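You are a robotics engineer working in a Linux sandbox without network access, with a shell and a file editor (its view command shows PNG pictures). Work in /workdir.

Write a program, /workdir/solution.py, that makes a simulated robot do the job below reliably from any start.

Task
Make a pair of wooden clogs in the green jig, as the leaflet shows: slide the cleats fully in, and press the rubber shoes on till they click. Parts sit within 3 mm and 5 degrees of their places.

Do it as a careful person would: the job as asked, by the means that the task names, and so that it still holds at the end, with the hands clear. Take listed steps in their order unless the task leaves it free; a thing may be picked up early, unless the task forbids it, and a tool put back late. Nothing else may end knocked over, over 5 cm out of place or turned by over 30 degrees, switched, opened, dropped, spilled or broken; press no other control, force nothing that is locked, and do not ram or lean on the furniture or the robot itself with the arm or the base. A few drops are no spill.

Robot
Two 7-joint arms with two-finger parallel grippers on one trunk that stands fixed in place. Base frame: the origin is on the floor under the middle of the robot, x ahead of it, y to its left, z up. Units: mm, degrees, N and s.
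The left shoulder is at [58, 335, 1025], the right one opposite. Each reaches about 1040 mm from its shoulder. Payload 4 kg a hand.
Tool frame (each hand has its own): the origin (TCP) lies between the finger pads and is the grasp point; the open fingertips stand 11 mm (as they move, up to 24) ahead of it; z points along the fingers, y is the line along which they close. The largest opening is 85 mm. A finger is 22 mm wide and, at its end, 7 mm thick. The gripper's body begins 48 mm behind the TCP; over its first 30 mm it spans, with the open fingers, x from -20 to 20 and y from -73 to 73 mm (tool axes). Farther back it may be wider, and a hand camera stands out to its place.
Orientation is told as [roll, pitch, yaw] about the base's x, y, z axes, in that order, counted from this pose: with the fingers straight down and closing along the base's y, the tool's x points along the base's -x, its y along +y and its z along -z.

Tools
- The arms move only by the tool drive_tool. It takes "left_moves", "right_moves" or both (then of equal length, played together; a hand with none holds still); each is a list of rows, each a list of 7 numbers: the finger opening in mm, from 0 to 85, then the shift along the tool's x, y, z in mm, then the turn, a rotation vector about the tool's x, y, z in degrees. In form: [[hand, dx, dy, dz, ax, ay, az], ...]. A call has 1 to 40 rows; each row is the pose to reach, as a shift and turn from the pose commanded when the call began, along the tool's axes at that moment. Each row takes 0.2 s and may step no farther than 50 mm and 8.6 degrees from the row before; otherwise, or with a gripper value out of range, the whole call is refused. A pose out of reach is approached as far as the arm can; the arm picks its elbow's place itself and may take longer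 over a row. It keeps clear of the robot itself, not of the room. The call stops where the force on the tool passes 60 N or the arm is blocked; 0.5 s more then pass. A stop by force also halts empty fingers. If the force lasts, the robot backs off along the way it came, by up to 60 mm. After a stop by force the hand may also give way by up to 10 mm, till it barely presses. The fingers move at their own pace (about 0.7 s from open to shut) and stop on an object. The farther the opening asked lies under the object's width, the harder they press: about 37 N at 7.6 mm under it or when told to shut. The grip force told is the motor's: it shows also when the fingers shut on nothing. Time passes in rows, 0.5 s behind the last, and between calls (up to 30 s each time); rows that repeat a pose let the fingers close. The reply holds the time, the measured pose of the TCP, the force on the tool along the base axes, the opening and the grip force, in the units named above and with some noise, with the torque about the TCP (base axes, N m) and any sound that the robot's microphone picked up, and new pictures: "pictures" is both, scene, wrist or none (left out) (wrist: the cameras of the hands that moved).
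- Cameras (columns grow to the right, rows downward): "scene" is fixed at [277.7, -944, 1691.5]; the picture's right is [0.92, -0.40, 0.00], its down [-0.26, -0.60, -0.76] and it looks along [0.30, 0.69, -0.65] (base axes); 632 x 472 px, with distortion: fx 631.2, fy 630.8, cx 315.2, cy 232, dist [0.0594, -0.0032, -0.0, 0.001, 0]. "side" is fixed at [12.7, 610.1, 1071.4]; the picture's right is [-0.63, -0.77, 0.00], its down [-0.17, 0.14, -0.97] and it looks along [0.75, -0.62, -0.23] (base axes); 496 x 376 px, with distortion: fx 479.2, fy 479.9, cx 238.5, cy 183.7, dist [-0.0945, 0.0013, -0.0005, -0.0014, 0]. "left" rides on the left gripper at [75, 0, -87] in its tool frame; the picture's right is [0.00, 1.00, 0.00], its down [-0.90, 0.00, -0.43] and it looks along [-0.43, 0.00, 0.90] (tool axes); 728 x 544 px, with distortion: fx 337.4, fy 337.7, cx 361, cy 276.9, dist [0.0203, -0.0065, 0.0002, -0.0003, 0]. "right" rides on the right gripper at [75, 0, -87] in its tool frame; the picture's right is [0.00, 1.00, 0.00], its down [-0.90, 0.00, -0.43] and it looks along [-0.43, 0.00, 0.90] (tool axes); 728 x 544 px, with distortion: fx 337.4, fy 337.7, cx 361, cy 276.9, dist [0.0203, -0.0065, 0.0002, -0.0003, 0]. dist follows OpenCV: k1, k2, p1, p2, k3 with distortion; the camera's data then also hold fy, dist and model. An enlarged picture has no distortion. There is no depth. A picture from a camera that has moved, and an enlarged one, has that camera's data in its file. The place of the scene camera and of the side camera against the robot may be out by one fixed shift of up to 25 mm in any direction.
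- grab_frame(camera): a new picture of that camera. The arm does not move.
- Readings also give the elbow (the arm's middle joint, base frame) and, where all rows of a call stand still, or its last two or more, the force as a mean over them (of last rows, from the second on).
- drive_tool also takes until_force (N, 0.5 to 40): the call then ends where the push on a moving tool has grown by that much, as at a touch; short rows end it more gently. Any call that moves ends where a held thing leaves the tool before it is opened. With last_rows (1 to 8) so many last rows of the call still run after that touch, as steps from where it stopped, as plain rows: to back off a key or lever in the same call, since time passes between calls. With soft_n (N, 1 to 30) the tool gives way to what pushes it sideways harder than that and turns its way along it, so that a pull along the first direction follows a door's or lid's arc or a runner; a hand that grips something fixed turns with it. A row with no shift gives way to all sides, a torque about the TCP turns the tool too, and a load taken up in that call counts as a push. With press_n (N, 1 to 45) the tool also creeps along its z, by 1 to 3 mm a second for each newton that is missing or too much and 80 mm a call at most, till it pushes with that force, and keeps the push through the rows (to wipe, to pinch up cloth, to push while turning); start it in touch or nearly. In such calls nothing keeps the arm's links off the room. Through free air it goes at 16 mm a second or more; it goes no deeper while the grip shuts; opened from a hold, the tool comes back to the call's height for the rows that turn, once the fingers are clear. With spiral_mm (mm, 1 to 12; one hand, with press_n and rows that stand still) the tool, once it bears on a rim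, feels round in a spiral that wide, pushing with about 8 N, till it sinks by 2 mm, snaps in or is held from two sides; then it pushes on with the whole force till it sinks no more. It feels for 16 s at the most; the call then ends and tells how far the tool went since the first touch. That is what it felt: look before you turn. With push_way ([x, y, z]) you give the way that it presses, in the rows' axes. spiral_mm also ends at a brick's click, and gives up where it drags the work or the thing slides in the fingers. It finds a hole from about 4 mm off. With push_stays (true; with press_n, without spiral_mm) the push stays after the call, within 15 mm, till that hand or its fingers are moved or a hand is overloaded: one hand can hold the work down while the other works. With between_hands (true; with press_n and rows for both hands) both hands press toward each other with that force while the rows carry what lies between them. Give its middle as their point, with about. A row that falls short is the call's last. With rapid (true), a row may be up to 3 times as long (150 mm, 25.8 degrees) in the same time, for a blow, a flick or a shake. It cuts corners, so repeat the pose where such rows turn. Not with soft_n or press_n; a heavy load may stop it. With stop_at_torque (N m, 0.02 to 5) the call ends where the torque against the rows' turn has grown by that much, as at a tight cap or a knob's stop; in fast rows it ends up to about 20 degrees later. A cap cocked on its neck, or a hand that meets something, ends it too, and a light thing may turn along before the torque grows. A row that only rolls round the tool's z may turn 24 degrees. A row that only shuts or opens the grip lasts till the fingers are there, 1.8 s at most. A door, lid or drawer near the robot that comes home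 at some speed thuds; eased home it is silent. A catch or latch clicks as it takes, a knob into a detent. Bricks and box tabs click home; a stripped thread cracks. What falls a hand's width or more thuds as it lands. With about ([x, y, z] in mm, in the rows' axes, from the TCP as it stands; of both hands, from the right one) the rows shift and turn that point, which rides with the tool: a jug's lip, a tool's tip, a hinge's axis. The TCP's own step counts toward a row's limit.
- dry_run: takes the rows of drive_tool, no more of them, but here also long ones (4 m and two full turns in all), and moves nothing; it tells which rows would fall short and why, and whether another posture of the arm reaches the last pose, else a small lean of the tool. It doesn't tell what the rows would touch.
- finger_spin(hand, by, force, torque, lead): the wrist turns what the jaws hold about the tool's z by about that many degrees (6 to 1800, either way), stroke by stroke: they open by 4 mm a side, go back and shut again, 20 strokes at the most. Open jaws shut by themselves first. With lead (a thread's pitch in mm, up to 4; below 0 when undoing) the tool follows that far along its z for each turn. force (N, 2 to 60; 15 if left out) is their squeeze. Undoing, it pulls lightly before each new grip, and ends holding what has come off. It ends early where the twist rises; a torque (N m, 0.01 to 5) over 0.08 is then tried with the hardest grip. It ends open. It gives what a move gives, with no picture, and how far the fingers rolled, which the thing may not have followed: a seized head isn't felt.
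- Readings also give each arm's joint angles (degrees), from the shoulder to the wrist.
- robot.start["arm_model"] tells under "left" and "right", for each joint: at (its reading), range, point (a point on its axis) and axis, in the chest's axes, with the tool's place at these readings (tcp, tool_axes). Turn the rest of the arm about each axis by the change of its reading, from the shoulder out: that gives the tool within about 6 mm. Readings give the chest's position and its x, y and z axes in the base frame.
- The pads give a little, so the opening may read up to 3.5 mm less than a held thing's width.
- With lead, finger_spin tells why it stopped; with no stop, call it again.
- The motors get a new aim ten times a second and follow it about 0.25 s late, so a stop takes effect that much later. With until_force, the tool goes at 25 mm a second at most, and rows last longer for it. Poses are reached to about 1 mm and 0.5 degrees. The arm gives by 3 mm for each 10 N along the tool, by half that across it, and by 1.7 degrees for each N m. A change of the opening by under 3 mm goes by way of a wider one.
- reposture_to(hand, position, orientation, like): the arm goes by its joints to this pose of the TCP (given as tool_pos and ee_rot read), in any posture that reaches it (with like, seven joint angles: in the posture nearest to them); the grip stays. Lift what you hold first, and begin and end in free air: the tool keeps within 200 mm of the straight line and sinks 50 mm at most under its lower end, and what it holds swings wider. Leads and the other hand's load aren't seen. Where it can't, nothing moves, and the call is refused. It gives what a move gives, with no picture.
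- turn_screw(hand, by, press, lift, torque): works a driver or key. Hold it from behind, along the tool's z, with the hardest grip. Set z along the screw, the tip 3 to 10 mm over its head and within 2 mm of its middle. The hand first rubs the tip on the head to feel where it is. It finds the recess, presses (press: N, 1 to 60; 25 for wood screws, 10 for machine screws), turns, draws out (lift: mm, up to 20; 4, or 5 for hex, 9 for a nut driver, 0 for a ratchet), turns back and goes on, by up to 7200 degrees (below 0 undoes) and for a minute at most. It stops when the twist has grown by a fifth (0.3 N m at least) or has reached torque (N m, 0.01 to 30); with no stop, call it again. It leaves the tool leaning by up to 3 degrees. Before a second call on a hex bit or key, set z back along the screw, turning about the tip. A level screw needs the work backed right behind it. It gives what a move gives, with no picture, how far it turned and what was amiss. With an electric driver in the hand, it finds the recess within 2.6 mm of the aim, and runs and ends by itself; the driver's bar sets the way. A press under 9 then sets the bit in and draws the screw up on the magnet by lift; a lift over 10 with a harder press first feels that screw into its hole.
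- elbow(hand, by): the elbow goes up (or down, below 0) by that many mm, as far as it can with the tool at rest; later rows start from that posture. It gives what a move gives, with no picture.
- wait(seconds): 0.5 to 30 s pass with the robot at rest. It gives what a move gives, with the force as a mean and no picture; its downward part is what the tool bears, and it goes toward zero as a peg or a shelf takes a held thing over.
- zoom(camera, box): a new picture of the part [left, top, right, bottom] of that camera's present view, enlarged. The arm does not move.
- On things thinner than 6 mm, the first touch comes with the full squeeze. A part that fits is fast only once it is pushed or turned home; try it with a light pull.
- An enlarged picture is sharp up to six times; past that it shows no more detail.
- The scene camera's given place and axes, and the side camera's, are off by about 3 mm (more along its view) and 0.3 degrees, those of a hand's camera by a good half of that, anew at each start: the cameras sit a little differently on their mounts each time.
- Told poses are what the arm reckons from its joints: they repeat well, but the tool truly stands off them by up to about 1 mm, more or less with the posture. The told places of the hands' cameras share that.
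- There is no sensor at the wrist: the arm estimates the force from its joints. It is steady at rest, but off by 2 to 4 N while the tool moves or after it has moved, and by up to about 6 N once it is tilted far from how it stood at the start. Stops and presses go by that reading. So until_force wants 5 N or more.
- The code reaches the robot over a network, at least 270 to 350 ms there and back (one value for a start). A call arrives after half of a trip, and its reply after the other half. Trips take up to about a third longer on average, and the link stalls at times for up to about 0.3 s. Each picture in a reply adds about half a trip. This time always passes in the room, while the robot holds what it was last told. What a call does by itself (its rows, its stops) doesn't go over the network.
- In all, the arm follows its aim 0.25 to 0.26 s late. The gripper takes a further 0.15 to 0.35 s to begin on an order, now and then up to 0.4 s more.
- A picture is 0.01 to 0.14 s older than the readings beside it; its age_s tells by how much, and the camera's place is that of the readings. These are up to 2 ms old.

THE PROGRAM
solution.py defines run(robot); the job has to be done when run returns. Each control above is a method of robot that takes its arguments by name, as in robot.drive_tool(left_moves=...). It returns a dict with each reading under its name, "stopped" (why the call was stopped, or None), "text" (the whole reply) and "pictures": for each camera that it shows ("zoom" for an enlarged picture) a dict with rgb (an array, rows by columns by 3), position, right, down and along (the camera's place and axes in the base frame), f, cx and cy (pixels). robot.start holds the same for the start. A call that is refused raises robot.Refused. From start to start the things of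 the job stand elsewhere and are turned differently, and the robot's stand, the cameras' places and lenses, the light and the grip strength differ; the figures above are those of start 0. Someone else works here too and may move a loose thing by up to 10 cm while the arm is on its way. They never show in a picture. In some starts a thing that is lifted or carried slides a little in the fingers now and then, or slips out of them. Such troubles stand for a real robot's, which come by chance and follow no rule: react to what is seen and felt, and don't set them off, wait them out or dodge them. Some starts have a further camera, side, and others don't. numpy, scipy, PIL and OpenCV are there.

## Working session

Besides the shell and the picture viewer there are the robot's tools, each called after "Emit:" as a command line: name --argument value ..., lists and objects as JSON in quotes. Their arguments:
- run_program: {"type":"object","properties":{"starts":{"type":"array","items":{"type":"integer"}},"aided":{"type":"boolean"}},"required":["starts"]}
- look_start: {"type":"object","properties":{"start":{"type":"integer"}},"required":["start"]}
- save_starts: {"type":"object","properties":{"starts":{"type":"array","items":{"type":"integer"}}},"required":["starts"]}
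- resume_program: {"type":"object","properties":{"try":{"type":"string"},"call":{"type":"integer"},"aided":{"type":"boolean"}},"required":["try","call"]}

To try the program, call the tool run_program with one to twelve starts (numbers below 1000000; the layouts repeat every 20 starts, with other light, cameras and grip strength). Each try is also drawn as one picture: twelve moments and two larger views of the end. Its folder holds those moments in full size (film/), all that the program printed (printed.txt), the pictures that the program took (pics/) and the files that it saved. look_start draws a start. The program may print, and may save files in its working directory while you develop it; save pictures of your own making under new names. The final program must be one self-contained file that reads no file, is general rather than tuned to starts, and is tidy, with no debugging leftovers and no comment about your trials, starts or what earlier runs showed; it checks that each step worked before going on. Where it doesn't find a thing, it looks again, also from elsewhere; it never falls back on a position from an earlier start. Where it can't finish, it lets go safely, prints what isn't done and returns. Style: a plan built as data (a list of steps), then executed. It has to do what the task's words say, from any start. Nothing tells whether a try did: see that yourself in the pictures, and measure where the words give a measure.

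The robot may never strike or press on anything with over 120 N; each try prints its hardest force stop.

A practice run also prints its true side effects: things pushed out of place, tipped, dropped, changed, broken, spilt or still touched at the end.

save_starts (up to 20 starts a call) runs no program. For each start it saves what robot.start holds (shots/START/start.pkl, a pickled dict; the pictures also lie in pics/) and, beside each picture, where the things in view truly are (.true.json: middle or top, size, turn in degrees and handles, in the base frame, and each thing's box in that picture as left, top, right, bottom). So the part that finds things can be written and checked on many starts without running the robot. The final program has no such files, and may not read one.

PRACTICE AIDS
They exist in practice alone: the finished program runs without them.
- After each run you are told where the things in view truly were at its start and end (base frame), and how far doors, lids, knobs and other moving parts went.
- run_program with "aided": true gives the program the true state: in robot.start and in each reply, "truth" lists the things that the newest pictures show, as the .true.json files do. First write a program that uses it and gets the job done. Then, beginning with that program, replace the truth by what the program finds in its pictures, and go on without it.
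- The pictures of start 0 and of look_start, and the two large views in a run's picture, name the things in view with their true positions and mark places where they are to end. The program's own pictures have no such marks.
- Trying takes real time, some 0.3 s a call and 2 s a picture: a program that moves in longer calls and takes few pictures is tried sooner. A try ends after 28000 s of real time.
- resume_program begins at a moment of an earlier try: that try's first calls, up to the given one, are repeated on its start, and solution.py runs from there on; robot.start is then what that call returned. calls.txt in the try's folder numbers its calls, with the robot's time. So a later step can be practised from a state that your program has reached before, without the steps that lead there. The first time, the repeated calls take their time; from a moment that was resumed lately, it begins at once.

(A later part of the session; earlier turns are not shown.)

```bash
cd /workdir && cat src/e_fitter.py src/z_debug.py; cat build.sh; cat t17.py; cat dev.py
```

```text
# ---------------------------------------------------------------- the work of one hand

ATTEMPTS = 12
SAFE_HEIGHT = 125.0
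# After each miss the part is offered a little off the measured place, this far ahead.
BIASES = (0, 0.7, -0.7, 0, 1.4, -1.4)
# Where to look, as ahead and outward: from these points of the base frame for the jig, and at these
# points of the jig's frame for parts that have gone astray.
JIG_VIEWS = [(580, 30), (580, 200), (500, 60), (660, 60), (580, -80)]
SEARCH_SPOTS = [(0, 190), (0, 40), (-60, 330), (90, 260), (-90, 130)]


class Fitter:
    """Fits the parts of one clog with one hand."""

    def __init__(self, robot, side, bench):
        self.hand, self.bench = Hand(robot, side), bench
        self.posture = None  # the arm's joint angles when it was first parked
        self.spare = None    # the spot that the sole has left free on the board
        self.source = None   # where the held part came from
        self.span = 0.0      # the width that the fingers last closed for
        self.snag = []       # the solids of what the fingers last ran into
        self.tried = []      # the tool's poses in the holds that were used to set parts right

    # ---- looking

    def find_jig(self, carried=()):
        hand = self.hand
        for ahead, outward in JIG_VIEWS:
            hand.travel(at_height(hand.aim, max(hand.aim[2, 3], 900)),
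                        shift(ahead, hand.out * outward, 1000) @ leaning(25), rest=2)
            if hand.mount is CAMERA_MOUNT and not hand.calibrate():
                continue
            view = hand.look()
            if self.bench.find_jig(view, placed(hand.pose, carried)):
                hand.cast = view.cast
                return
        raise Trouble("the jig is not in sight")

    def detect(self, kind, centre, radius, support):
        """The loose parts of a kind that a new picture shows standing near the centre, the surest first."""
        view, height = self.hand.look(), 2 * kind.shape.half[2]
        starts = view.search(kind.shape, height - 0.5, centre, radius, kind.likeness, most=10)
        fits = [fit([view], kind.shape, start, (5, 5, 2, 0.3, 0.3, 5)) for start in starts]
        taken, found = self.bench.solids(), []
        for part in sorted(fits, key=lambda part: -part.support):
            top = apply(part.pose, list(product((-4, 0, 4), range(-24, 25, 8), [height])))
            top = top[view.shows(top)]
            if (part.good(support, 50) and len(top) and self.is_own(part.pose)
                    and (part.good(0.9) or kind.likeness(view, view.colours(view.project(top)[None])).mean() > 0.35)
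                    and not inside(top - Z * height / 2, taken, 2).any()):
                found.append(level(part.pose))
                taken += placed(part.pose, kind.shape.solids)
        log('detect', kind.name, [(*to_step(f.pose)[[0, 1, 2, 5]].round(1).tolist(), float(round(f.support, 2)), f.count, any(gap(f.pose, p)[0] < .01 for p in found)) for f in fits if f.support > 0.58])
        show(view, [(kind.shape, p) for p in found], 'det')
        return found

    def is_own(self, part):
        """Whether a part lies on the jig or on this hand's side of it, and not behind it, where the leaflet is."""
        ahead, outward = (inv(self.bench.jig) @ part)[:2, 3] * (1, self.hand.out) - JIG.half[:2]
        return outward > -2 * JIG.half[1] and (ahead < 25 or outward > 60)

    def views_of(self, target, distance, enlarged=False):
        """Pictures of a point from three sides."""
        hand, views = self.hand, []
        for sway, least_lean in ((25, -5), (0, 45), (-25, -5)):
            poses = [shift(*target) @ turn(X * sway) @ leaning(lean) @ shift(z=-distance)
                     for lean in range(least_lean, 56, 5)]
            hand.travel(self.lifted(hand.aim), next(filter(hand.can_take, poses), poses[-1]), rest=2, slack=FREE)
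            views.append(hand.look(enlarged))
        return views

    def survey(self, kind):
        """The poses of this side's loose parts of a kind, however they lie, and the solids of all else."""
        bench, parts, others = self.bench, [], []
        wanted = sum(step[:2] == (kind, self.hand.side) and step not in bench.fitted for step in PLAN)
        self.hand.grip = FULLY_OPEN
        for ahead, outward in SEARCH_SPOTS:
            centre = apply(bench.jig, (ahead, self.hand.out * outward, 0))
            views = self.views_of(centre + 20 * Z, 280)
            if (ahead, outward) == SEARCH_SPOTS[0]:
                bench.track_jig(views[1], [])
            for other in (SOLES, CLEATS, SHOES):
                if other is not kind:
                    for pose in find_lying(views, other.shape, other.likeness, centre, 220, bench.solids() + others, 3):
                        others += placed(pose, other.shape.solids)
            known = bench.solids() + others + [solid for part in parts for solid in placed(part, kind.shape.solids)]
            rough = find_lying(views, kind.shape, kind.likeness, centre, 220, known, 5)
            for v in views: show(v, [(kind.shape, p, known, -0.3) for p in rough], 'survey', 1)  # debug
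            for middle in [(pose @ kind.shape.middle)[:3, 3] for pose in filter(self.is_own, rough)]:
                close = self.views_of(middle, 150, enlarged=True)
                for part in find_lying(close, kind.shape, kind.likeness, np.r_[middle[:2], centre[2]],
                                       kind.shape.half.max() + 15, known, 2):
                    parts.append(level(part) if tilt(part) < 3.5 else part)
                    for v in close: show(v, [(kind.shape, part, known, -0.3)], 'close', 1)  # debug
                    known += placed(part, kind.shape.solids)
            if len(parts) >= wanted:
                break
        self.park()
        return sorted(parts, key=lambda part: gap(part, bench.jig)[0]), bench.solids() + others + self.snag

    def observe(self, step, resting=False):
        """Measures the held part, the jig and the part that it goes on, all in one picture."""
        hand, bench, shape = self.hand, self.bench, step.kind.shape
        view, base = hand.look(), bench.base(step)

        def in_hand(pitches, spread):
            slides = around(hand.pose @ hand.load @ shape.middle, (0, -4, 4, -8, 8), [0], (0, -3, 4, -8), [0], pitches, [0])
            return best_fit(view, shape, [pose @ inv(shape.middle) for pose in slides], (3, 0.5, 3, 0.3, spread, 0.3),
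                            0.8, margin=-1.2, reaches=(7, 5, 3, 2, 2, 1.5))

        # A part slides in the fingers more readily than it turns in them, and a small turn is hard to see.
        held = in_hand([0], 0.05)
        log('  in hand', to_step(inv(hand.pose @ hand.load) @ held.pose), round(held.support, 2), held.count)
        if not held.good(0.7):
            turned = in_hand(range(-24, 25, 6), 0.5)
            log('  turned?', to_step(inv(hand.pose @ hand.load) @ turned.pose), round(turned.support, 2), turned.count)
            held = turned if turned.support > held.support + 0.2 else held
        if not held.good(0.55):
            show(view, [(shape, held.pose, [], -1.2)], 'badhold')
            raise Trouble(f"the {step.kind.name} does not sit well in the fingers")
        solids = placed(held.pose, shape.solids)
        bench.track_jig(view, solids)
        if base:
            under = bench.measure(view, base, bench.jig @ level(bench.fitted[base]), solids, (1, 1, 0.3, 0.1, 0.1, 0.5))
            if under.good():
                bench.fitted[base] = inv(bench.jig) @ under.pose
        if resting:
            held = fit([view], shape, at_height(held.pose, bench.place(step)[2, 3]), (1, 0.5, 0.03, 0.3, 0.3, 0.3),
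                       margin=-1.2, reaches=(3, 2, 1.5))
            log('  resting', to_step(inv(hand.pose @ hand.load) @ held.pose), round(held.support, 2), held.count)
        hand.load = inv(hand.pose) @ held.pose
        show(view, [(shape, held.pose, [], -1.2), *bench.shown], 'observe')

    # ---- taking and leaving parts

    def lifted(self, tool):
        return at_height(tool, max(tool[2, 3], self.bench.over_table(SAFE_HEIGHT)))

    def park(self):
        """Takes the hand to where it is clear of the work and overlooks its parts board."""
        hand = self.hand
        goal = shift(*self.bench.jig[:3, 3] + (-125, hand.out * 290, 255)) @ leaning(25)
        if max(gap(hand.aim, goal)) > 5:
            hand.travel(self.lifted(hand.aim), goal, rest=2, slack=FREE)
        # After unusual moves the wrist may have turned over, which leaves its joints little room.
        self.posture = self.posture or hand.joints
        if abs(np.subtract(hand.joints, self.posture))[4:].max() > 60:
            hand.reposture(goal, self.posture)

    def reachable_holds(self, step, part):
        return [hold for hold in working_holds(step.kind, part)
                if all(self.hand.can_take(pose @ hold.grip) for pose in (hold.part, self.bench.place(step)))]

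    def fetch(self, step):
        """Takes a part from the board, looking again on the way in case it has been moved."""
        hand, kind = self.hand, step.kind
        self.park()
        hand.grip = openings(kind.width)[0]
        seen = self.detect(kind, np.r_[hand.pose[:2, 3] + (100, 0), self.bench.over_table(BOARD_TOP)], 240, 0.6)
        for height, support in [(130, 0.6)] + [(45, 0.75)] * 3:
            holds = self.reachable_holds(step, seen[0]) if seen else []
            if not holds:
                break
            hold = holds[0]
            hand.travel(shift(z=height) @ hold.tool, rest=2)
            seen = [facing(part, hold.part) for part in self.detect(kind, hold.part[:3, 3], 160, support)]
            seen.sort(key=lambda part: gap(part, hold.part)[0])
            if seen and height < 50 and max(gap(seen[0], hold.part)) < 8:
                self.source = seen[0]
                return self.take(kind, hold._replace(part=seen[0]))
        raise Trouble(f"no {kind.name} stands ready on the board")

    def take(self, kind, hold):
        """Comes down on a part from just above and closes on it."""
        hand, goal, self.span = self.hand, hold.tool, hold.width
        hand.move(shift(*22 * way_out(goal)) @ goal, goal, pace=5, until_force=8)
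        if (hand.pose - goal)[:3, 3] @ way_out(goal) > 4:
            self.snag = placed(hand.pose @ shift(z=fingertip(hand.opening)),
                               [box(-6, 6, j * hand.opening / 2, j * (hand.opening / 2 + 7), 0, 3) for j in (-1, 1)])
            raise Trouble(f"the fingers met something on their way to the {kind.name}")
        hand.set_grip(0)
        log('take', hand.opening, hold.width, to_step(inv(goal) @ hand.pose), 'lean', round(tilt(goal @ CAMERA_AHEAD)))
        if abs(hand.opening - hold.width) > 3.5:
            raise Trouble(f"the fingers missed the {kind.name}")
        # The pads centre the part and square it up; only its place in their plane is left.
        hand.load = from_step(to_step(inv(hand.pose) @ goal) * (1, 0, 1, 0, 1, 0)) @ inv(hold.grip)
        self.snag = []
        if self.spare is None:
            self.spare = at_height(level(hold.part), self.bench.over_table(BOARD_TOP))

    def way_to(self, tool):
        """The poses on the way down to a pose of the tool, from a safe height to just above it."""
        above = shift(*45 * way_out(tool)) @ tool
        return [self.lifted(above), above]

    def reach_for(self, kind, hold):
        self.hand.grip = hold.opening
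        self.hand.travel(self.lifted(self.hand.aim), *self.way_to(hold.tool), rest=2)
        self.take(kind, hold)

    def lift_out(self, hold):
        self.source = hold.part
        self.hand.travel(*self.way_to(hold.tool)[::-1], pace=15)

    def carry(self, kind, goal):
        """Lifts the held part and brings it over the goal."""
        now, low = self.hand.aim @ self.hand.load, self.bench.over_table(kind.carry_height)
        high = max(now[2, 3], low)
        self.hand.bring(at_height(now, high), at_height(goal, high), at_height(goal, low), pace=25, rest=2)

    def set_down(self, pose):
        hand = self.hand
        hand.travel(self.lifted(hand.aim), *self.way_to(pose @ inv(hand.load)), pace=25)
        hand.move(shift(z=15) @ pose @ inv(hand.load), shift(z=-8) @ pose @ inv(hand.load), pace=4, until_force=6)
        log('set down', to_step(inv(pose) @ hand.pose @ hand.load), hand.force)
        hand.relax()
        self.release()

    def release(self):
        hand = self.hand
        hand.set_grip(max(hand.opening, self.span) + 6.5)
        hand.travel(shift(*45 * way_out(hand.aim)) @ hand.aim, rest=2)

    def set_right(self, kind, part, obstacles, floor):
        """Moves a part to the spare spot, turning it as far upright as the hand can. Returns whether it could."""
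        hand, own = self.hand, placed(part, kind.shape.solids)
        holds = [hold for hold in any_holds(kind.shape, part)
                 if hand.can_take(hold.tool) and has_room(hold, own + obstacles, floor)]
        holds.sort(key=lambda hold: sum(max(gap(hold.tool, tool)) < 10 for tool in self.tried))
        log('set right', len(holds), 'holds')
        for goal in resting_poses(kind, self.spare) if self.spare is not None else ():
            if inside(samples(placed(goal, kind.shape.solids), most=20), obstacles, 8).any():
                continue
            fitting = (hold for hold in holds
                       if all(hand.can_take(between(hold.tool, goal @ hold.grip, share)) for share in (1, 0.5))
                       and has_room(hold._replace(part=goal), obstacles, self.spare[2, 3] + 1))
            hold = next(fitting, None)
            if hold and hand.can_follow([*self.way_to(hold.tool), hold.tool, *self.way_to(hold.tool)[::-1],
                                         *self.way_to(goal @ hold.grip), goal @ hold.grip]):
                log('plan', 'pick z', (part @ hold.grip)[:3, 2], 'y', (part @ hold.grip)[:3, 1], 'width', hold.width, hold.opening, 'put z', (goal @ hold.grip)[:3, 2], 'top', goal[:3, 2], goal[:3, 3])
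                self.tried.append(hold.tool)
                self.reach_for(kind, hold)
                self.lift_out(hold)
                self.set_down(goal)
                return True
        return False

    def retrieve(self, step):
        """After a mishap, finds a hold for the step. Parts that cannot be taken as they lie are set right first."""
        bench, kind = self.bench, step.kind
        for _ in range(6):
            parts, solids = self.survey(kind)
            usable = []
            for part in parts:
                holds = self.reachable_holds(step, part)
                if holds and bench.is_caught(step, part):
                    return holds[0]
                obstacles = solids + [solid for other in parts if other is not part
                                      for solid in placed(other, kind.shape.solids)]
                floor = min(samples(placed(part, kind.shape.solids))[:, 2].min(), bench.over_table(BOARD_TOP))
< truncated lines 264-287 >
        hand = self.hand
        aimed = self.bench.offset(step, hand.aim @ hand.load)[1]
        hand.nudge(self.bench.place(step)[:3, 1] * hand.out * (goal - aimed), **options)
        log('push', goal, self.offset(step), hand.force)
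        return self.offset(step)[1]

    def offer_sole(self, step, bias):
        """Lowers the sole beside the tall centre stops, to just over the low ones."""
        self.carry(SOLES, self.near(step, 0, 2))
        self.observe(step)
        self.hand.bring(self.near(step, bias, 2, 27), self.near(step, bias, 2, 14), pace=5, until_force=8)
        self.hand.settle_on(self.near(step, bias, 2, 14), (0.35, 1, 1, 0.5, 0.5, 0.4))

    def lay_sole(self, step):
        """Eases the sole up to the centre stops and sets it down. An end that catches is shuffled off its stop."""
        hand = self.hand
        self.push(step, -0.5)
        for ahead in (0, -2, 4):
            if ahead:
                hand.nudge(ahead * self.bench.jig[:3, 0], pace=1)
            hand.nudge(-(self.offset(step)[2] + 3) * Z, pace=3, until_force=8)
            log('down', self.offset(step), hand.force)
            hand.relax()
            if self.offset(step)[2] < 3:
                return
        raise Miss("the sole rests on a stop")

    def offer_cleat(self, step, bias):
        """Sets the cleat on the runway, lines it up with the groove, and starts it into it."""
        hand = self.hand
        self.carry(CLEATS, self.near(step, 0, 75))
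        self.observe(step)
        hand.bring(self.near(step, bias, 74, 3.5), pace=6)
        hand.settle_on(self.near(step, bias, 74, 3.5), (0.6, 1, 1, 0.4, 0.6, 0.4))
        hand.nudge(-6.5 * Z, pace=2)
        log('down', self.offset(step), hand.force)
        hand.move(at_height(hand.aim, hand.pose[2, 3] - 1))
        self.observe(step, resting=True)
        hand.settle_on(self.near(step, bias, 74), (0.3, 1.2, FREE, FREE, FREE, 0.6))
        log('ready', self.offset(step), hand.force)
        # The jig stands loose, so the pushes are kept short and light: a cleat that lags has jammed.
        if not all(self.push(step, goal, pace=4) < goal + 3 for goal in (65, 57)):
            self.push(step, 76, pace=5)
            raise Miss("the cleat does not enter its groove")

    def slide_cleat(self, step):
        """Slides the cleat up to the centre stop, and leaves a light push on it for letting go."""
        near_stop = any(self.push(step, 4, pace=4, until_force=6) < 8 for _ in range(3))
        if not (near_stop and any(self.push(step, goal, pace=3) < 1.0 for goal in (-4, -6, -8))):
            self.push(step, 76, pace=5)
            raise Miss("the cleat jams in its groove")
        self.hand.move(self.hand.pose @ shift(y=2 * self.hand.out))

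    def offer_shoe(self, step, bias):
        """Lines the shoe up just over its cleat."""
        self.carry(SHOES, self.near(step, -22))
        self.observe(step)
        self.hand.bring(self.near(step, bias, 0, 18), self.near(step, bias, 0, 11), pace=8)
        self.hand.settle_on(self.near(step, bias, 0, 11), (0.4, 0.4, 1, 0.6, 0.6, 0.5))
        log('ready', self.offset(step), self.hand.force)

    def press_shoe(self, step):
        """Presses the shoe down, harder and harder, until it clicks."""
        hand = self.hand
        hand.clicked = False
        hand.nudge(-(self.offset(step)[2] + 2) * Z, pace=2)
        log('press', self.offset(step), hand.force, hand.clicked)
        for _ in range(4):
            # The aim gives way sideways, so that the push stays upright.
            hand.nudge(np.r_[0.5 * hand.force[:2] - 1.5 * self.bench.jig[:2, 0], -7], pace=2)
            log('press', self.offset(step), hand.force, hand.clicked)
            if hand.clicked or self.offset(step)[2] > SHOE_DEPTH - 2.5:
                break
        seated = hand.clicked or self.offset(step)[2] < 1.5
        hand.relax()
        if not seated:
            raise Miss("the shoe does not go over its cleat")

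    # ---- a whole step

    def check(self, step, slack):
        """Sees whether the part that was just let go sits in its place."""
        bench, view = self.bench, self.hand.look()
        bench.track_jig(view, placed(bench.place(step), step.kind.shape.solids))
        part = bench.measure(view, step, bench.place(step))
        show(view, bench.shown, 'check')
        if not (part.good(0.6) and bench.accept(step, part.pose, slack)):
            raise Trouble(f"the {step.kind.name} does not sit in its place")

    def let_go(self):
        """Leaves the hand empty and open, and whatever it held where it came from."""
        if self.hand.load is not None:
            self.set_down(self.source)
        elif self.hand.grip == 0:
            self.release()

    def do(self, step):
        """Carries a step out, trying again after each trouble."""
        hand, bench, trouble, misses, seatings = self.hand, self.bench, None, 0, 0
        for _ in range(ATTEMPTS):
            try:
                if isinstance(trouble, JigLost):
                    self.find_jig([] if hand.load is None else placed(hand.load, step.kind.shape.solids))
                elif trouble and not (isinstance(trouble, Miss) and misses % 3):
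                    self.let_go()
                caught = False
                if not trouble:
                    self.fetch(step)
                elif hand.load is None:
                    hold = self.retrieve(step)
                    caught = bench.is_caught(step, hold.part)
                    if caught and seatings and bench.accept(step, hold.part, slack(seatings)):
                        return
                    self.reach_for(step.kind, hold)
                    if not caught:
                        self.lift_out(hold)
                if not caught:
                    step.offer(self, step, BIASES[misses % len(BIASES)])
                step.seat(self, step)
                seatings += 1
                self.release()
                return self.check(step, slack(seatings))
            except Trouble as error:
                trouble, misses = error, misses + isinstance(error, Miss)
                print(f"{describe(step)}: {trouble}")
                log('TROUBLE', trouble)
        raise trouble


def slack(seatings):
    """How far short of its place a part may read. One that has been pushed home again and again is given more."""
    return min(0.8 + 0.6 * seatings, 2.5)


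# ---------------------------------------------------------------- the plan

LAY = Fitter.offer_sole, Fitter.lay_sole
SLIDE = Fitter.offer_cleat, Fitter.slide_cleat
PRESS = Fitter.offer_shoe, Fitter.press_shoe

PLAN = [
    Step(SOLES, "right", 0, *LAY),
    Step(SOLES, "left", 0, *LAY),
    Step(CLEATS, "left", -1, *SLIDE),
    Step(CLEATS, "left", 1, *SLIDE),
    Step(CLEATS, "right", -1, *SLIDE),
    Step(CLEATS, "right", 1, *SLIDE),
    Step(SHOES, "right", -1, *PRESS),
    Step(SHOES, "right", 1, *PRESS),
    Step(SHOES, "left", -1, *PRESS),
    Step(SHOES, "left", 1, *PRESS),
]


def describe(step):
    return " ".join(filter(None, (step.side, ("near", "", "far")[step.row + 1], step.kind.name)))


def prepare(fitters):
    """Turns the hands into their working posture; each then finds the jig for itself."""
    for fitter in fitters:
        fitter.hand.face_camera_ahead()
        fitter.hand.travel(shift(550, fitter.hand.out * 300, 1000) @ leaning(25))
    for fitter in fitters:
        fitter.find_jig()
        fitter.park()


def run(robot):
    bench = Bench()
    fitters = {side: Fitter(robot, side, bench) for side in OUTWARD}
    try:
        prepare(fitters.values())
        for step in PLAN:
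            fitters[step.side].do(step)
            fitters[step.side].park()
    except (Trouble, robot.Refused) as trouble:
        print(f"Giving up: {trouble}")
        for fitter in fitters.values() if bench.jig is not None else ():
            with suppress(Trouble, robot.Refused):
                fitter.let_go()
                fitter.park()
    undone = [describe(step) for step in PLAN if step not in bench.fitted]
    print("Not done: " + ", ".join(undone) if undone else "Both clogs are finished.")


import pickle
from PIL import Image
np.set_printoptions(precision=2, suppress=True, linewidth=200)
_n = [0, 0]
_log = []
def log(*a):
    if not _log: _log.append(open('log.txt', 'w'))
    print(f'[{_n[1]}]', *a, flush=True, file=_log[0])
def show(view, items, name, scale=2):
    im = cv2.resize(view.image.astype(np.uint8), None, fx=scale, fy=scale, interpolation=cv2.INTER_CUBIC)
    for shape, pose, *rest in items:
        P, uv, n = view.edge_points(shape, pose, *rest)
        if not len(P): continue
        off, found = view.nearest_edges(uv, n, 1.5)
        for u, ok in zip(uv, found & (abs(off) < .8)):
            cv2.circle(im, tuple(((u + .5) * scale - .5).round().astype(int)), 1, (0, 0, 255) if ok else (255, 0, 0), -1)
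    _n[0] += 1
    Image.fromarray(im).save(f'v{_n[1]:03d}_{_n[0]:02d}_{name}.jpg', quality=88)
class Spy:
    def __init__(s, robot): s.Refused = robot.Refused; s.r = robot; s.start = robot.start; s.f = open('trace.txt', 'w'); s.truth = None
    def __getattr__(s, name):
        def call(**k):
            _n[1] += 1
            try: r = getattr(s.r, name)(**k)
            except s.Refused as e:
                log('REFUSED', name, e); raise
            if r.get('truth'):
                odd = [(t['name'].split()[-1], t['centre'], t['yaw'], t['tilt']) for t in r['truth'] if t['name'].split()[-1] in ('sole', 'cleat', 'shoe')]
                if name == 'zoom' and odd != s.truth: log('TRUTH', odd); s.truth = odd
            if name == 'dry_run' and 'every row' not in r['text']: log('dry', r['text'][:300])
            if name == 'reposture_to': log('repo', r['text'].replace(chr(10), ' | ')[:200], r['time_s'])
            if name == 'drive_tool':
                h = 'left' if 'left_moves' in k else 'right'
                extra = [l for l in r['text'].split('\n') if not l.startswith(('left_', 'right_', 'chest', 'time_s', 'truth')) and 'joints allow' not in l]
                print(_n[1], r['time_s'], h, len(k[h + '_moves']), r[h + '_tool_pos'], r[h + '_ee_rot'], 'F', r[h + '_wrist_force'], 'M', r[h + '_moment'], r[h + '_grip_width'], r[h + '_finger_force'], r[h + '_joint angles'], extra, file=s.f, flush=True)
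                if extra and not all('as much as was asked' in e for e in extra): log('NOTE', extra)
            return r
        return call
_look = Hand.look
def look(self, enlarged=False):
    v = _look(self, enlarged)
    pickle.dump(dict(camera=v.camera, gripper=v.gripper, pose=self.pose, opening=self.opening, side=self.side, focal=v.focal, centre=v.centre, dist=v.distortion, cast=self.cast, load=self.load,
                     jig=_fitters[0].bench.jig, fitted={PLAN.index(s): p for s, p in _fitters[0].bench.fitted.items()}), open(f'c{_n[1]:03d}.pkl', 'wb'))
    return v
Hand.look = look
RESUME = None
_do, _prepare, _fitters = Fitter.do, prepare, []
def do(self, step):
    if step in self.bench.fitted: return
    log('=====', describe(step))
    pickle.dump(dict(jig=self.bench.jig, hands={f.hand.side: {k: getattr(f.hand, k) for k in ('cast', 'mount', 'aim', 'grip')} for f in _fitters},
                     fitters={f.hand.side: dict(source=f.source, spare=f.spare, posture=f.posture) for f in _fitters},
                     fitted={PLAN.index(s): p for s, p in self.bench.fitted.items()}, start={k: _start[0][k] for k in ('arm_model', 'chest axes', 'chest position')}), open(f's{_n[1]:03d}.pkl', 'wb'))
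    if RESUME and RESUME.pop('trouble', None):
        def fetch(step):
            del self.fetch
            raise Trouble('resumed')
        self.fetch = fetch
    _do(self, step)
def prepare(fitters):
    _fitters.extend(fitters)
    if not RESUME: return _prepare(fitters)
    for f in fitters:
        f.bench.jig, f.bench.fitted = RESUME['jig'], {PLAN[i]: p for i, p in RESUME['fitted'].items()}
        vars(f.hand).update(RESUME['hands'][f.hand.side]); vars(f).update(RESUME['fitters'][f.hand.side])
Fitter.do = do
_run = run
_start = []
def run(robot):
    spy = Spy(robot)
    if RESUME:
        spy.start = {**RESUME['start'], **spy.start}; _n[1] = RESUME['call']
    _start.append(spy.start)
    _run(spy)
#!/bin/sh
# usage: [EXP=exp/file.py] build.sh [state.pkl [call after a drop]]
cd /workdir; cat src/[a-y]_*.py $EXP src/z_debug.py > solution.py
if [ -n "$1" ]; then python3 - "$@" <<'PY' >> solution.py
import sys,pickle,base64,os
d=pickle.load(open(sys.argv[1],'rb')); d['call']=int(os.path.basename(sys.argv[1])[1:-4])
if len(sys.argv)>2:
    d['call']=int(sys.argv[2]); d['trouble']=True
    for h in d['hands'].values(): del h['aim']
print("import base64\nRESUME = pickle.loads(base64.b64decode(%r))"%base64.b64encode(pickle.dumps(d)))
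PY
fi
python3 -c "import solution"
from dev import *
import time
vs=views('019_start110'); V=[vs[k] for k in (32,34,36)]
J=V[0].d['jig']; solids=placed(J,JIG.solids)
p=find_lying(V,SOLE,sole_likeness,np.array([704,-194,J[2,3]]),100,solids,1)[0]
print(to_step(p))
W=[vs[k] for k in (26,28,30)]
for k in (CLEATS,SHOES):
    for q in find_lying(W,k.shape,k.likeness,apply(J,(0,-190,0)),220,solids,3): solids+=placed(q,k.shape.solids)
print(len(solids))
floor=samples(placed(p,SOLE.solids))[:,2].min()
print([ (h.opening) for h in working_holds(SOLES,p) if has_room(h,solids,floor)])
t=time.time(); H=any_holds(SOLE,p); print(len(H),time.time()-t)
H=[h for h in H if h.tool[1,1]<0.2 and has_room(h,placed(p,SOLE.solids)+solids,floor)]; print(len(H),time.time()-t)
for h in H[:40]: print(h.width,h.opening,h.grip[:3,3],h.tool[:3,2])
import pickle,json,os,sys,glob
from PIL import Image
for f in sorted(glob.glob('/workdir/src/[a-y]_*.py')): exec(compile(open(f).read(),f,'exec'))
np.set_printoptions(precision=2,suppress=True,linewidth=200)
def draw(view,items,scale=2):
    im=cv2.resize(view.image.astype(np.uint8),None,fx=scale,fy=scale,interpolation=cv2.INTER_CUBIC)
    for shape,pose,*rest in items:
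        P,uv,n=view.edge_points(shape,pose,*rest)
        if not len(uv): continue
        off,found=view.nearest_edges(uv,n,1.5)
        for u,ok in zip(uv,found&(abs(off)<.8)): cv2.circle(im,tuple(((u+.5)*scale-.5).round().astype(int)),1,(0,0,255) if ok else (255,0,0),-1)
    return im
def views(run):
    cs=sorted(glob.glob(f'/workdir/runs/{run}/c[0-9]*.pkl')); ps=[p for p in sorted(glob.glob(f'/workdir/runs/{run}/pics/*.png')) if not os.path.basename(p).startswith('000')]
    out={}
    for c,p in zip(cs,ps):
        d=pickle.load(open(c,'rb'))
        pic=dict(rgb=np.array(Image.open(p).convert('RGB')),f=d['focal'][0],fy=d['focal'][1],cx=d['centre'][0],cy=d['centre'][1],dist=d['dist'])
        v=View(pic,d['camera'],d['gripper'],d.get('cast') if 'cast' in d else None if d.get('table') is None or int(os.path.basename(c)[1:-4])<14 else hue(d['table'])); v.d=d; out[int(os.path.basename(c)[1:-4])]=v
    return out

def log(*a): print('   .',*a) if os.environ.get('V') else None
def show(*a): pass
```

```bash
cd /workdir && sed -n 195,235p src/e_fitter.py; ls runs/030_start2011 | head -80; grep -n "TROUBLE\|set right\|retrieve\|=====" runs/030_start2011/log.txt | head -60
```

```text
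        """The poses on the way down to a pose of the tool, from a safe height to just above it."""
        above = shift(*45 * way_out(tool)) @ tool
        return [self.lifted(above), above]

    def reach_for(self, kind, hold):
        self.hand.grip = hold.opening
        self.hand.travel(self.lifted(self.hand.aim), *self.way_to(hold.tool), rest=2)
        self.take(kind, hold)

    def lift_out(self, hold):
        self.source = hold.part
        self.hand.travel(*self.way_to(hold.tool)[::-1], pace=15)

    def carry(self, kind, goal):
        """Lifts the held part and brings it over the goal."""
        now, low = self.hand.aim @ self.hand.load, self.bench.over_table(kind.carry_height)
        high = max(now[2, 3], low)
        self.hand.bring(at_height(now, high), at_height(goal, high), at_height(goal, low), pace=25, rest=2)

    def set_down(self, pose):
        hand = self.hand
        hand.travel(self.lifted(hand.aim), *self.way_to(pose @ inv(hand.load)), pace=25)
        hand.move(shift(z=15) @ pose @ inv(hand.load), shift(z=-8) @ pose @ inv(hand.load), pace=4, until_force=6)
        log('set down', to_step(inv(pose) @ hand.pose @ hand.load), hand.force)
        hand.relax()
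        self.release()

    def release(self):
        hand = self.hand
        hand.set_grip(max(hand.opening, self.span) + 6.5)
        hand.travel(shift(*45 * way_out(hand.aim)) @ hand.aim, rest=2)

    def set_right(self, kind, part, obstacles, floor):
        """Moves a part to the spare spot, turning it as far upright as the hand can. Returns whether it could."""
        hand, own = self.hand, placed(part, kind.shape.solids)
        holds = [hold for hold in any_holds(kind.shape, part)
                 if hand.can_take(hold.tool) and has_room(hold, own + obstacles, floor)]
        holds.sort(key=lambda hold: sum(max(gap(hold.tool, tool)) < 10 for tool in self.tried))
        log('set right', len(holds), 'holds')
        for goal in resting_poses(kind, self.spare) if self.spare is not None else ():
            if inside(samples(placed(goal, kind.shape.solids), most=20), obstacles, 8).any():
c008.pkl
c009.pkl
c012.pkl
c013.pkl
c015.pkl
c017.pkl
c019.pkl
c023.pkl
c030.pkl
c032.pkl
c034.pkl
c036.pkl
c038.pkl
c045.pkl
c047.pkl
c049.pkl
c051.pkl
c053.pkl
c055.pkl
c057.pkl
c059.pkl
c061.pkl
c063.pkl
c065.pkl
c067.pkl
c069.pkl
c071.pkl
c073.pkl
c077.pkl
c079.pkl
c081.pkl
c083.pkl
c085.pkl
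c087.pkl
c089.pkl
c091.pkl
c093.pkl
c095.pkl
c097.pkl
c099.pkl
c101.pkl
c103.pkl
c105.pkl
c107.pkl
c109.pkl
c111.pkl
c115.pkl
c117.pkl
c119.pkl
c121.pkl
c123.pkl
c125.pkl
c127.pkl
c129.pkl
c131.pkl
c133.pkl
c135.pkl
c137.pkl
c139.pkl
c141.pkl
c143.pkl
c145.pkl
c147.pkl
c149.pkl
c153.pkl
c155.pkl
c157.pkl
c159.pkl
c161.pkl
c163.pkl
c165.pkl
c167.pkl
c169.pkl
c171.pkl
c173.pkl
c175.pkl
c177.pkl
c179.pkl
c181.pkl
c183.pkl
5:[14] ===== right sole
17:[31] ===== left sole
24:[41] TROUBLE the part slipped out of the fingers
68:[75] TROUBLE no sole is in sight that the hand can take
113:[113] TROUBLE no sole is in sight that the hand can take
159:[151] TROUBLE no sole is in sight that the hand can take
205:[189] TROUBLE no sole is in sight that the hand can take
249:[221] TROUBLE no sole is in sight that the hand can take
294:[259] TROUBLE no sole is in sight that the hand can take
337:[291] TROUBLE no sole is in sight that the hand can take
381:[323] TROUBLE no sole is in sight that the hand can take
412:[350] retrieve [669.22 199.27 776.56  24.5   -1.25 175.26] 16 1 floor 745.9
422:[368] ===== left near cleat
443:[390] ===== left far cleat
464:[412] ===== right near cleat
485:[434] ===== right far cleat
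508:[458] ===== right near shoe
523:[476] ===== right far shoe
529:[484] TROUBLE the part slipped out of the fingers
542:[499] retrieve [ 764.6  -196.79  761.22   -0.49  179.09    0.18] 179 0 floor 747.5
543:[499] set right 0 holds
544:[499] TROUBLE no shoe is in sight that the hand can take
557:[512] retrieve [ 764.51 -196.77  761.33   -0.47  179.21   -0.24] 179 0 floor 747.5
558:[512] set right 0 holds
559:[512] TROUBLE no shoe is in sight that the hand can take
572:[525] retrieve [ 764.66 -196.99  760.93  179.91    0.38    1.15] 179 0 floor 747.1
573:[525] set right 0 holds
574:[525] TROUBLE no shoe is in sight that the hand can take
587:[538] retrieve [ 764.69 -197.    760.8    -0.47  178.86   -0.03] 179 0 floor 747.6
588:[538] set right 0 holds
589:[538] TROUBLE no shoe is in sight that the hand can take
602:[551] retrieve [ 764.46 -196.89  761.55   -0.49  179.25   -0.21] 179 0 floor 748.0
603:[551] set right 0 holds
604:[551] TROUBLE no shoe is in sight that the hand can take
617:[564] retrieve [ 764.6  -196.8   760.86   -0.33  179.08   -0.56] 179 0 floor 747.4
618:[564] set right 0 holds
619:[564] TROUBLE no shoe is in sight that the hand can take
632:[577] retrieve [ 764.68 -196.48  761.04   -0.5   178.91   -0.04] 179 0 floor 747.4
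633:[577] set right 0 holds
634:[577] TROUBLE no shoe is in sight that the hand can take
647:[590] retrieve [ 764.43 -196.8   761.38   -0.48  179.24   -0.24] 179 0 floor 747.2
648:[590] set right 0 holds
649:[590] TROUBLE no shoe is in sight that the hand can take
662:[603] retrieve [ 764.66 -196.61  761.8    -0.62  179.05   -0.25] 179 0 floor 747.8
663:[603] set right 0 holds
664:[603] TROUBLE no shoe is in sight that the hand can take
677:[616] retrieve [ 764.56 -196.79  761.02   -0.55  179.58   -0.29] 180 0 floor 747.4
678:[616] set right 0 holds
679:[616] TROUBLE no shoe is in sight that the hand can take
692:[629] retrieve [ 764.55 -196.93  760.91  179.9     0.59    2.06] 179 0 floor 747.6
693:[629] set right 0 holds
694:[629] TROUBLE no shoe is in sight that the hand can take
```

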